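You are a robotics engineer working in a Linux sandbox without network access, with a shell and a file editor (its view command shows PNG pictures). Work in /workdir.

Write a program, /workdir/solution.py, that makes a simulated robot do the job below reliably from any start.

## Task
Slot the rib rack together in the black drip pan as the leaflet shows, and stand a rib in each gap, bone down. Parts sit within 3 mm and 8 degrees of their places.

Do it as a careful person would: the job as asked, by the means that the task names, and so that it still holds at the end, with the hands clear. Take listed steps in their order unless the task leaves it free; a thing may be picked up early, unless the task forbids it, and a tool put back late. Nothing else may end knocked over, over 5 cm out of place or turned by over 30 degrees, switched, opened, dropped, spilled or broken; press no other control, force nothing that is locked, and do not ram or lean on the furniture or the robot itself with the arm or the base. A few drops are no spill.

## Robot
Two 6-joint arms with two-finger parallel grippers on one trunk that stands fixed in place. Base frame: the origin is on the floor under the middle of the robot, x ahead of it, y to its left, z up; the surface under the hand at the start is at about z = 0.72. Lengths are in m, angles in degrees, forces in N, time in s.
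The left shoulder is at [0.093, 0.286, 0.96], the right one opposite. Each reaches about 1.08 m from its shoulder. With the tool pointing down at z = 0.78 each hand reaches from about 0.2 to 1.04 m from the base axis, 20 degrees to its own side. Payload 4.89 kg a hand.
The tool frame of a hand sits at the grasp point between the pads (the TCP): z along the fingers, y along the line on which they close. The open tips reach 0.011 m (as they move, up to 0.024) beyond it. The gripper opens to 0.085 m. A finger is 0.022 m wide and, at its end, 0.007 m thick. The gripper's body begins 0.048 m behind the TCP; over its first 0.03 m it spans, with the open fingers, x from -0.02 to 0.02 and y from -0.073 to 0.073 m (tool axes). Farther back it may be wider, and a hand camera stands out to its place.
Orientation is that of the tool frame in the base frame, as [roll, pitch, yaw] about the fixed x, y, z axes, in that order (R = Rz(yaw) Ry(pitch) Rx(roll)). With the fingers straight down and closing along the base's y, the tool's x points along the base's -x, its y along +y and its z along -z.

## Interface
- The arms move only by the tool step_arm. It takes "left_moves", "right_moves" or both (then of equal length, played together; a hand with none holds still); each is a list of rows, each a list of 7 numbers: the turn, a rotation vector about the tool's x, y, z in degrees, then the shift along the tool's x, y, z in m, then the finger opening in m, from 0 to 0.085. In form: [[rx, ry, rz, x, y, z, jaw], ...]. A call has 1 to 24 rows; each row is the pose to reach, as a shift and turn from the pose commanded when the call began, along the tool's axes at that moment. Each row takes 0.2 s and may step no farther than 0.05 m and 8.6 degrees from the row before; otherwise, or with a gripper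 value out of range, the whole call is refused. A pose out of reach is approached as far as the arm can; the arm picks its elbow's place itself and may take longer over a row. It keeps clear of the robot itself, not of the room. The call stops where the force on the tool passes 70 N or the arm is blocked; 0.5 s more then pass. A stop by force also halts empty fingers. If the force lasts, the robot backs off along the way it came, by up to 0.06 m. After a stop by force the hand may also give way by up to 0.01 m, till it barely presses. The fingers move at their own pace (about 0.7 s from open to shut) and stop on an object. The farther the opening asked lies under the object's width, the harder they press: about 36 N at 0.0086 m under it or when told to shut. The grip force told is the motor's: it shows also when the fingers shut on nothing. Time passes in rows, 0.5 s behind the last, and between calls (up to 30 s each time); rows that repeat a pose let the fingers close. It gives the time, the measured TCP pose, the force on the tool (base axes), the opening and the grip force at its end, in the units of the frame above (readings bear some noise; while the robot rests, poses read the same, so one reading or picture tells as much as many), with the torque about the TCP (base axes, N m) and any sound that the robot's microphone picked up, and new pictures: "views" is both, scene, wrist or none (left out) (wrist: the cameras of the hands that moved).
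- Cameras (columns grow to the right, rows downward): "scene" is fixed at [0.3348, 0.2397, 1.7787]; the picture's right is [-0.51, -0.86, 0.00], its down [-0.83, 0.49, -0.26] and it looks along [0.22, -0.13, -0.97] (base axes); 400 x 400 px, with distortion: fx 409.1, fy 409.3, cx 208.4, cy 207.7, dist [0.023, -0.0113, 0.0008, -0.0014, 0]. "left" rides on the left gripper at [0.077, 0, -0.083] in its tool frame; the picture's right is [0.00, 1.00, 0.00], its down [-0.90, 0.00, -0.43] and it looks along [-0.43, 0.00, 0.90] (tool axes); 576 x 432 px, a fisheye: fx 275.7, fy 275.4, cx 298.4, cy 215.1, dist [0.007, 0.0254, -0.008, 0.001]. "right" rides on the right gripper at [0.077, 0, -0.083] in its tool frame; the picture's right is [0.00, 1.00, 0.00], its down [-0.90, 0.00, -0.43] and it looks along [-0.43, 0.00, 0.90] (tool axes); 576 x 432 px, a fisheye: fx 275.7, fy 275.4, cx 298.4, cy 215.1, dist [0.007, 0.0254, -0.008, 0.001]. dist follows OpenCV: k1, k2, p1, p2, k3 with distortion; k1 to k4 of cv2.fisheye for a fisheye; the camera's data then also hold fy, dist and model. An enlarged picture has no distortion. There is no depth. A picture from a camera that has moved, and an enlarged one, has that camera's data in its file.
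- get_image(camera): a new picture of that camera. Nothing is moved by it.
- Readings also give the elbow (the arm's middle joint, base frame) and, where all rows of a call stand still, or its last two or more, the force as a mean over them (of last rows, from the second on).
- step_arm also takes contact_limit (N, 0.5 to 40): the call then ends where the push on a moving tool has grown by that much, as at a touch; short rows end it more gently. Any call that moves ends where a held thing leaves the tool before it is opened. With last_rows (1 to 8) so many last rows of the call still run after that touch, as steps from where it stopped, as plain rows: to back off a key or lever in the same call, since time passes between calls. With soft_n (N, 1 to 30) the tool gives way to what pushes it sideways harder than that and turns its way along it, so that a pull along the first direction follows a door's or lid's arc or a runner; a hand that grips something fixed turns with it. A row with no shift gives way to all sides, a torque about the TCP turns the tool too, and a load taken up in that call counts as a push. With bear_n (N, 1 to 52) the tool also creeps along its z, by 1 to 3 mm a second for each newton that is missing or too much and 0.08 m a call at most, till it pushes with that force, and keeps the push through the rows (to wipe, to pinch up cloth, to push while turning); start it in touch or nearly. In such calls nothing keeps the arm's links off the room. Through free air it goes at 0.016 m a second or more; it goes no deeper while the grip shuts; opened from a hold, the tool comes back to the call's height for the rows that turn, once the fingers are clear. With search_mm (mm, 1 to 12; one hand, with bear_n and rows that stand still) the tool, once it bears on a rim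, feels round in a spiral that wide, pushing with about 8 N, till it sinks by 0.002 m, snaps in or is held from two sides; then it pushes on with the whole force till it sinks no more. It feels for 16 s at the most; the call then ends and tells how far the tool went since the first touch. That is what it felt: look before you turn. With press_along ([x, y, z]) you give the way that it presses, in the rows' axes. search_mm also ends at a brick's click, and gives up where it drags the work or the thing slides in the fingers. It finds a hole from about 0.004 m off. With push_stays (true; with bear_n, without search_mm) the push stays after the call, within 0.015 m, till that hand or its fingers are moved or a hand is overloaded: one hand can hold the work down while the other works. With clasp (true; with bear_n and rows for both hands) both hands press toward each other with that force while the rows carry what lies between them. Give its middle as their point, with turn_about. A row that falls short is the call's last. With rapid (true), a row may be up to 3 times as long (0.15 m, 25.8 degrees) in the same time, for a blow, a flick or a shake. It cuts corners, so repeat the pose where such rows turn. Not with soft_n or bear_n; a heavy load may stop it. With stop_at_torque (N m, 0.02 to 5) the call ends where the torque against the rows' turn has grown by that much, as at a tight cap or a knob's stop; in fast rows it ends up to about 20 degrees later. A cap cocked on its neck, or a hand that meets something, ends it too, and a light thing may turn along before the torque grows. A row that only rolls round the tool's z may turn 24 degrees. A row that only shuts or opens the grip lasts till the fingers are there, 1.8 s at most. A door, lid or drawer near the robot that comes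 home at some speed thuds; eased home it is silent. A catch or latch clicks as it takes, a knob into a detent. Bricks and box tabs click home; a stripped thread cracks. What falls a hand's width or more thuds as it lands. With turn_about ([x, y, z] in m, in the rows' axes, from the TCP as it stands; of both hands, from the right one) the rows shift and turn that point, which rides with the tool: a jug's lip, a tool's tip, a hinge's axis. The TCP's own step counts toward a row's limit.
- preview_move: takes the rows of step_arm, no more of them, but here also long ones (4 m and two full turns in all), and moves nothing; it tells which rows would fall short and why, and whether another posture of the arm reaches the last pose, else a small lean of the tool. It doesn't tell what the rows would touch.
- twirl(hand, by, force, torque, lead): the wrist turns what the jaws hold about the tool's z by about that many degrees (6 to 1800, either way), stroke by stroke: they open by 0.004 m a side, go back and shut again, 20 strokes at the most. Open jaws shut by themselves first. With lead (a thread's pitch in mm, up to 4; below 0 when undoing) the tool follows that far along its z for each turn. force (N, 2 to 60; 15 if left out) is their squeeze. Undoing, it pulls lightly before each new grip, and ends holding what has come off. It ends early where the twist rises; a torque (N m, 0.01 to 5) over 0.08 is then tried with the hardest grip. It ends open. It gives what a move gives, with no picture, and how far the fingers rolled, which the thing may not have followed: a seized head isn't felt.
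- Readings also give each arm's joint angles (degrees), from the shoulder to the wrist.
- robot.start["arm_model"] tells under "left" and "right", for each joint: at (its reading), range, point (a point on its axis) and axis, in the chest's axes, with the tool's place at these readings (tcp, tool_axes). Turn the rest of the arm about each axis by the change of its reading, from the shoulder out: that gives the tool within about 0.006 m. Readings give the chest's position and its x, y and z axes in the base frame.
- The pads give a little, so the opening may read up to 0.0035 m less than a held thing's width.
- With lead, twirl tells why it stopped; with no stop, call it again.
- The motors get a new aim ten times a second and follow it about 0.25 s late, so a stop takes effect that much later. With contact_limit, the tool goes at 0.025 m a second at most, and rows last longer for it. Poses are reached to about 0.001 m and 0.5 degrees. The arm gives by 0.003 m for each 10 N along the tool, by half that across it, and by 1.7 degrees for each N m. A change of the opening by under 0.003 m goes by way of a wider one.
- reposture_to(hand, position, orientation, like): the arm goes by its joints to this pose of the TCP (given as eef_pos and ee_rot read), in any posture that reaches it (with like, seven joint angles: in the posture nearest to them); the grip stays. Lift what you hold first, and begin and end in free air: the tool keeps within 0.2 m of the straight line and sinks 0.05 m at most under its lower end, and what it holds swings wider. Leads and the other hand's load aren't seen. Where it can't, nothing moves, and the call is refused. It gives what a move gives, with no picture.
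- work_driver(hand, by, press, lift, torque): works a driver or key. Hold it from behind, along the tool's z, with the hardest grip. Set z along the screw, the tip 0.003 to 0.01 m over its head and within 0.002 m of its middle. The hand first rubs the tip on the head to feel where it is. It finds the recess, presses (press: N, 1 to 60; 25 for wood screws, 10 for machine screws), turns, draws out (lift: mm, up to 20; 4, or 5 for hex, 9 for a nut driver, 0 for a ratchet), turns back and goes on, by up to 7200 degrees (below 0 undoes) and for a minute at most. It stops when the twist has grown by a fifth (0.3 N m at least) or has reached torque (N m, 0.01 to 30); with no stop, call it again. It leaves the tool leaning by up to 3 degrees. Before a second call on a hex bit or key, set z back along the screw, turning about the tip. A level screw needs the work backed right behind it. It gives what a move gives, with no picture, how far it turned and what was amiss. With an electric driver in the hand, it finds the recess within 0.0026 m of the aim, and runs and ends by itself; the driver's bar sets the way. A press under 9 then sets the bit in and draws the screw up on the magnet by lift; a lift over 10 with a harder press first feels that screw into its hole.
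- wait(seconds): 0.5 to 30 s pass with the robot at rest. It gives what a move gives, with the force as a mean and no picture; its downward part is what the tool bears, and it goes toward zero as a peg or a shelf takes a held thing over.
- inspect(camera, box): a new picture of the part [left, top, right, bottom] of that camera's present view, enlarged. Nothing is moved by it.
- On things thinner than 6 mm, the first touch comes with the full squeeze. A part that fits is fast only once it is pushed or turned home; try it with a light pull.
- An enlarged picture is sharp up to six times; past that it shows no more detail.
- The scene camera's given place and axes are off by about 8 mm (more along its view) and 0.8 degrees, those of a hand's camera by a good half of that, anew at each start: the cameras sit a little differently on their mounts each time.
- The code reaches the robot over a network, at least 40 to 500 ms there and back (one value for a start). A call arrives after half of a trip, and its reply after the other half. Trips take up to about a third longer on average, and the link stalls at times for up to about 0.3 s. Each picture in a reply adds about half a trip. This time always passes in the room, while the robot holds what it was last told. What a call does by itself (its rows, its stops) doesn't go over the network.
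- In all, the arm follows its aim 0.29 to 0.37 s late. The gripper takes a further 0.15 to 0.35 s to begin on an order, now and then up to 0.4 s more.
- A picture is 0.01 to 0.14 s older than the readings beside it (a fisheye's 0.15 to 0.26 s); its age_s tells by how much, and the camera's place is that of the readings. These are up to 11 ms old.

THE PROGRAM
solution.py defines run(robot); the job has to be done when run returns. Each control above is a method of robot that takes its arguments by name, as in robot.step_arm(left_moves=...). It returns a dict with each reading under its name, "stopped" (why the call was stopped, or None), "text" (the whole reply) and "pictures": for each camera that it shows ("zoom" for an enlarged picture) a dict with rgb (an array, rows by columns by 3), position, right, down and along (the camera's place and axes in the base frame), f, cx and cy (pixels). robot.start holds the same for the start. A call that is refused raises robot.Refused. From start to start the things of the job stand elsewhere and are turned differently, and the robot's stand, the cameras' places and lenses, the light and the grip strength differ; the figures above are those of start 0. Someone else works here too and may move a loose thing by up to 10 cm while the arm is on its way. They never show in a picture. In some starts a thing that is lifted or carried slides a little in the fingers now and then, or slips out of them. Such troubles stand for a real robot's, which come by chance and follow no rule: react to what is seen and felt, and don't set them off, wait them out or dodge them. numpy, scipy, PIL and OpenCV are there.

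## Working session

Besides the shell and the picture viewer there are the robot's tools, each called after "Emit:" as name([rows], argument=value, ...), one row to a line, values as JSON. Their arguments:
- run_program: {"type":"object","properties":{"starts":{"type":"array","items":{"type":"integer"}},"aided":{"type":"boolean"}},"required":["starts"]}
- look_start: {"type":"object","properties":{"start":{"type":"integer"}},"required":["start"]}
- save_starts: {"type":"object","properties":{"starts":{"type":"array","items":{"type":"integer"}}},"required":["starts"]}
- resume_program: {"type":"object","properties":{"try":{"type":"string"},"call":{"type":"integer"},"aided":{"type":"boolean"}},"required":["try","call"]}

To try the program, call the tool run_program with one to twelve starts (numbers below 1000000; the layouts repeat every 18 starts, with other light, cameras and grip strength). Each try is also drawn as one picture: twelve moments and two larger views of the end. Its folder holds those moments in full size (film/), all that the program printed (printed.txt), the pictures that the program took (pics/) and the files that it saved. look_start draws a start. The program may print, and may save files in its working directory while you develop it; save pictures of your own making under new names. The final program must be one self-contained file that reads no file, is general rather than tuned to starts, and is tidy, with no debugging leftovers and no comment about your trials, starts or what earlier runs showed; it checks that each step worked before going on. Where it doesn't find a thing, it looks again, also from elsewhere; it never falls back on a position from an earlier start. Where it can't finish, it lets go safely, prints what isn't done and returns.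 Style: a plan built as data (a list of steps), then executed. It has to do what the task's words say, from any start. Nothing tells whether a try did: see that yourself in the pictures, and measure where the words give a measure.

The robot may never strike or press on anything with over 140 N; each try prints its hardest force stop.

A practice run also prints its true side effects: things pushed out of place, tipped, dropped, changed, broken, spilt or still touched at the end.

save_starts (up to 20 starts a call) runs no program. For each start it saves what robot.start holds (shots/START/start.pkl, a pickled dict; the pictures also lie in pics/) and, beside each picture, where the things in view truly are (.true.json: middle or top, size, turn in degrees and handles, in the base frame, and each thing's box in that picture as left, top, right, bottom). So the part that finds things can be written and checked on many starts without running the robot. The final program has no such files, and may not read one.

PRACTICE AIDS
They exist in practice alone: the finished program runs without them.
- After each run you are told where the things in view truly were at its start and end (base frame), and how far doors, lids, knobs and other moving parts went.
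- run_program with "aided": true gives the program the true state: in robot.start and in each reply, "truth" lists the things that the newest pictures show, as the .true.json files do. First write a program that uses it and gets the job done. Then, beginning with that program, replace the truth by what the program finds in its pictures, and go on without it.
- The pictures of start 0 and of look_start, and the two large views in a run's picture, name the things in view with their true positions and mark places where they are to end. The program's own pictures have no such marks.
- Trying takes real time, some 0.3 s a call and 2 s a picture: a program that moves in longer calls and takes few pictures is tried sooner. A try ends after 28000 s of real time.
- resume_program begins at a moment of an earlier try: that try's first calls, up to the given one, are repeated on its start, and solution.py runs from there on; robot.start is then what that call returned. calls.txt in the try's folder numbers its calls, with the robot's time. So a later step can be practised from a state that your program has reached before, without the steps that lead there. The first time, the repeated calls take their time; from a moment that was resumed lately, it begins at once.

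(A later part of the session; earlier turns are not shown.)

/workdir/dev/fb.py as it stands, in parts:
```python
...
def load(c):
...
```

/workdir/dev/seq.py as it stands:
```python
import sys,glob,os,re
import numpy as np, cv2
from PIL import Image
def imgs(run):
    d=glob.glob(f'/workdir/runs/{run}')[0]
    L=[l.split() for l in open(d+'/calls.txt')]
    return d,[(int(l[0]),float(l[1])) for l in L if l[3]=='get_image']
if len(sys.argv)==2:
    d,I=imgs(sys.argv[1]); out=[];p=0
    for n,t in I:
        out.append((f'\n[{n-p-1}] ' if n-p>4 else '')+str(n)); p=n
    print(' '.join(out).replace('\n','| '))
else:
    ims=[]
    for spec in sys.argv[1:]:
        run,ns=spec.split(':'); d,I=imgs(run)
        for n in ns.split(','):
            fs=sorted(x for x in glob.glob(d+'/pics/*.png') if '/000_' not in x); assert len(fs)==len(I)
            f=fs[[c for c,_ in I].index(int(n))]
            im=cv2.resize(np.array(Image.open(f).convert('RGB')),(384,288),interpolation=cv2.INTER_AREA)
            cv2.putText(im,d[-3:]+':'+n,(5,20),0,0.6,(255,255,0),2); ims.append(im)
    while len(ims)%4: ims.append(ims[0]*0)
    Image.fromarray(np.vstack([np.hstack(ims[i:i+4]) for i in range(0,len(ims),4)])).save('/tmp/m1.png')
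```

View /tmp/m1.png

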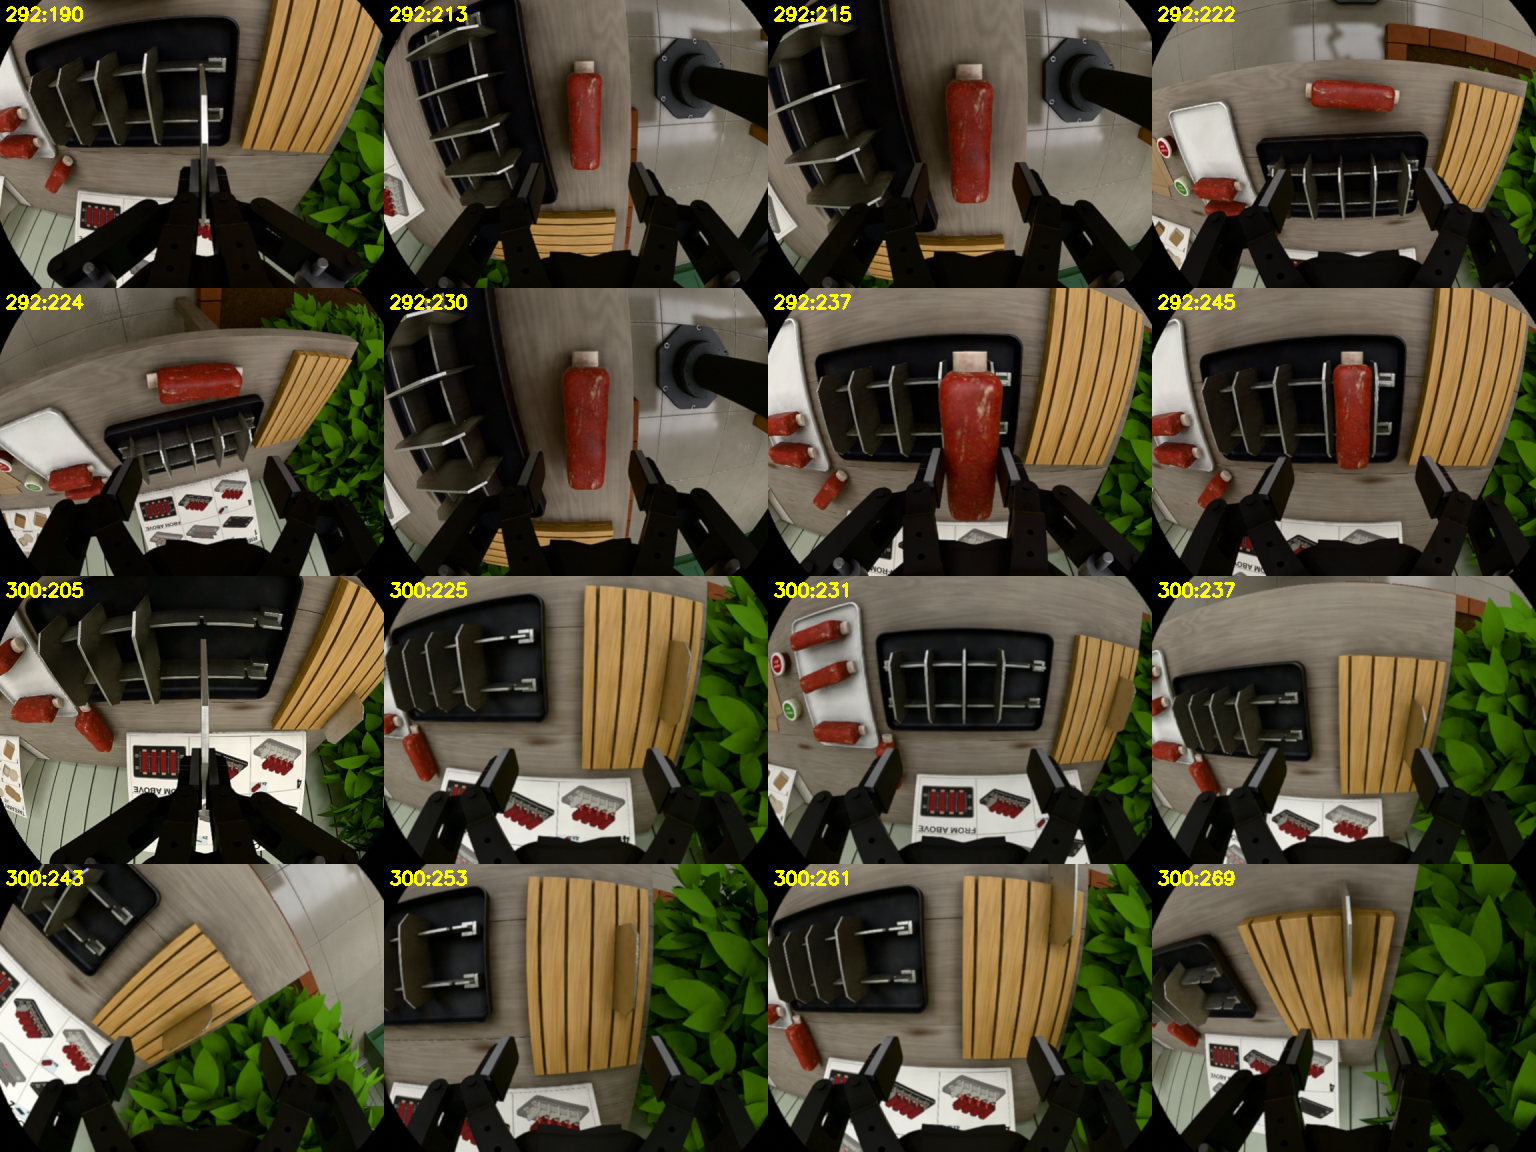

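```bash
cd /workdir/dev; python3 - <<'E'
import glob,json,numpy as np
d='/workdir/runs/047_start292'
L=[l.split() for l in open(d+'/calls.txt')]; I=[int(l[0]) for l in L if l[3]=='get_image']
fs=sorted(x for x in glob.glob(d+'/pics/*.json') if '/000_' not in x)
for n in (45,79,101,123,145,168,190,237,245,256,265,276,285,296,304,317,319,321,323):
    j=json.load(open(fs[I.index(n)])); r=j['right']; print(n,np.round(j['position'],4),round(np.degrees(np.arctan2(-r[0],r[1])),1))
E
python3 seq.py 047_start291:173,194,200,207,213,219,221,230 047_start297:249,251,253,257,259,263,265,272
```

```text
45 [0.7953 0.0201 0.9584] -89.8
79 [0.7209 0.0279 0.9631] -88.0
101 [ 0.6884 -0.1649  0.9793] 1.9
123 [ 0.6472 -0.1119  0.9296] 2.1
145 [ 0.6602 -0.057   0.9603] 2.0
168 [6.375e-01 5.000e-04 9.161e-01] 2.1
190 [0.655  0.0551 0.9566] 1.7
237 [0.6795 0.0291 0.9764] 1.9
245 [0.6792 0.0302 0.9768] 1.9
256 [ 0.68   -0.0244  0.9767] 2.0
265 [ 0.6815 -0.0263  0.9754] 2.0
276 [ 0.6828 -0.0814  0.9742] 1.8
285 [ 0.684  -0.0818  0.9735] 1.9
296 [ 0.6606 -0.1352  0.9539] 2.1
304 [ 0.6863 -0.1367  0.9742] 2.1
317 [ 0.6854 -0.1349  0.9734] 2.1
319 [0.6783 0.0296 0.9736] 2.1
321 [ 0.682  -0.0273  0.9735] 2.1
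323 [ 0.6848 -0.0823  0.9739] 2.1
```

View /tmp/m1.png

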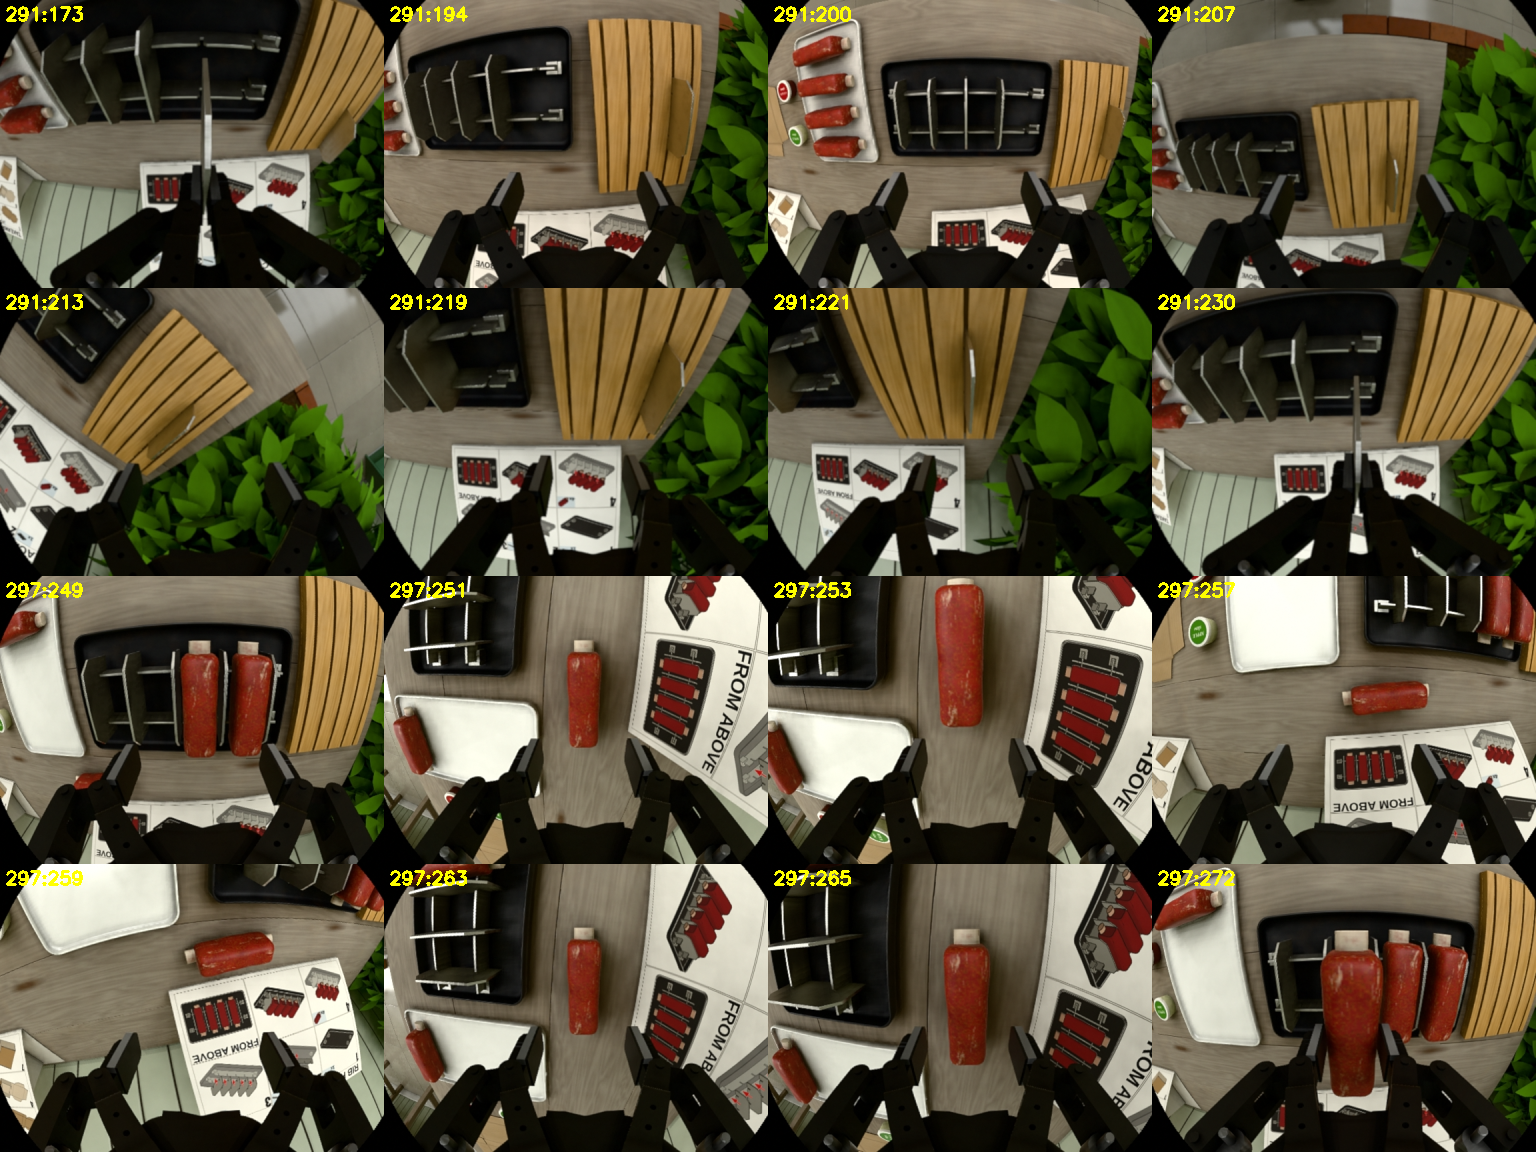

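```bash
cd /workdir/dev; python3 seq.py 047_start292:45,56,58,60,68,70,72,79; cd ..; cmp solution.py dev/good_046.txt && cmp solution.py runs/047_start302/solution.py && echo "shipped file = tested file"
python3 - <<'E'
import ast,re,collections
s=open('/workdir/solution.py').read(); t=ast.parse(s)
names=collections.Counter(re.findall(r'\w+',s))
defs=[n.name for n in ast.walk(t) if isinstance(n,(ast.FunctionDef,ast.ClassDef))]+[x.id for n in t.body if isinstance(n,ast.Assign) for x in n.targets if isinstance(x,ast.Name)]+[a.name for n in t.body if isinstance(n,(ast.Import,ast.ImportFrom)) for a in n.names]
print('used once only:',[d for d in defs if names[d]<2])
print('long lines:',sum(len(l)>120 for l in s.split('\n')))
E
grep -n -i -E "trial|earlier run|debug|TODO|start [0-9]|truth|imwrite|\.save\(|open\(|sleep" solution.py; grep -n "#" solution.py | grep -v -- "-----"
```

```text
shipped file = tested file
used once only: ['run', 'numpy']
long lines: 0
20:# Length, thickness and height of the things.
40:# Height of a part's foot over the table where it belongs, its way down from where it may first touch,
41:# and from where it has least play.
331:    # The lowest points lie too close together for a plate to pass between them.
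427:            # The aim is not told after a stop, so it is averaged from the readings that follow.
746:    # The dividers hide one side of the stand, so places to both sides are tried too.
834:            # A stretch of a rail's edge may pass for a divider, so a rail in its usual place goes first.
855:# The heights over the table on which a rib may rest: table or tray, the stand, the rails.
869:        # Meat shows no edge against meat, so another rib spoils the outline from behind as well.
1262:# Each hand's first views: the spot (ahead, outward), its distance, and the hand's yaw, pitch and roll.
1265:# The leans from which a spot is studied, three at a time.
1268:# Spots around the pan from which the whole table is seen.
1364:        # A plate that lies on the stand hides its edge, so its last known place counts for something.
1473:# The ways in which a part may be gripped, the plainest first: lean along and across it, place along it, depth, opening.
1490:# The stages of standing a leaning plate up: share of the turn, gap from the leading pad to the plate's top edge, and
1491:# how much wider and shallower than at the end the fingers are. The edge slides on the pad only once the plate is steep.
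1494:# Where a part may pass from hand to hand: shift ahead of the pan's middle, shift to the left, yaw.
1612:        # A thing that is nearly at its goal is approached from there, where its neighbours leave most room.
1649:        # A rib is not passed on over the rack or other ribs if there is room elsewhere.
1799:        # A flat plate is pinched by its edges: the tips feel for what bears it, and grow longer as they shut.
1806:        # The pads centre the thing and square it to themselves; along them it stays where it was.Traceback (most recent call last):
  File "/workdir/dev/seq.py", line 9, in <module>
    d,I=imgs(sys.argv[1]); out=[];p=0
        ~~~~^^^^^^^^^^^^^
  File "/workdir/dev/seq.py", line 5, in imgs
    d=glob.glob(f'/workdir/runs/{run}')[0]
      ~~~~~~~~~~~~~~~~~~~~~~~~~~~~~~~~~^^^
IndexError: list index out of range
```

View /tmp/m1.png

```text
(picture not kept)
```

```bash
cd /workdir/dev; rm /tmp/m1.png; python3 seq.py 047_start292:45,56,58,60 047_start292:68,70,72,79
```

```text
(no output)
```

View /tmp/m1.png

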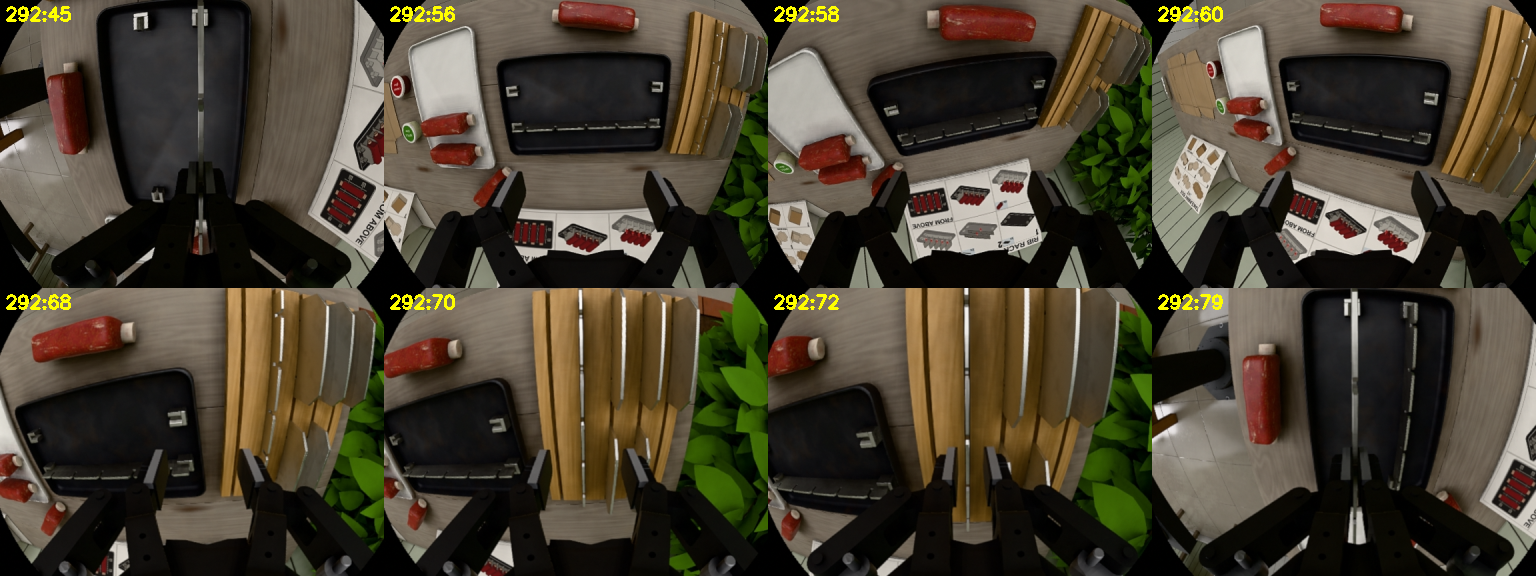

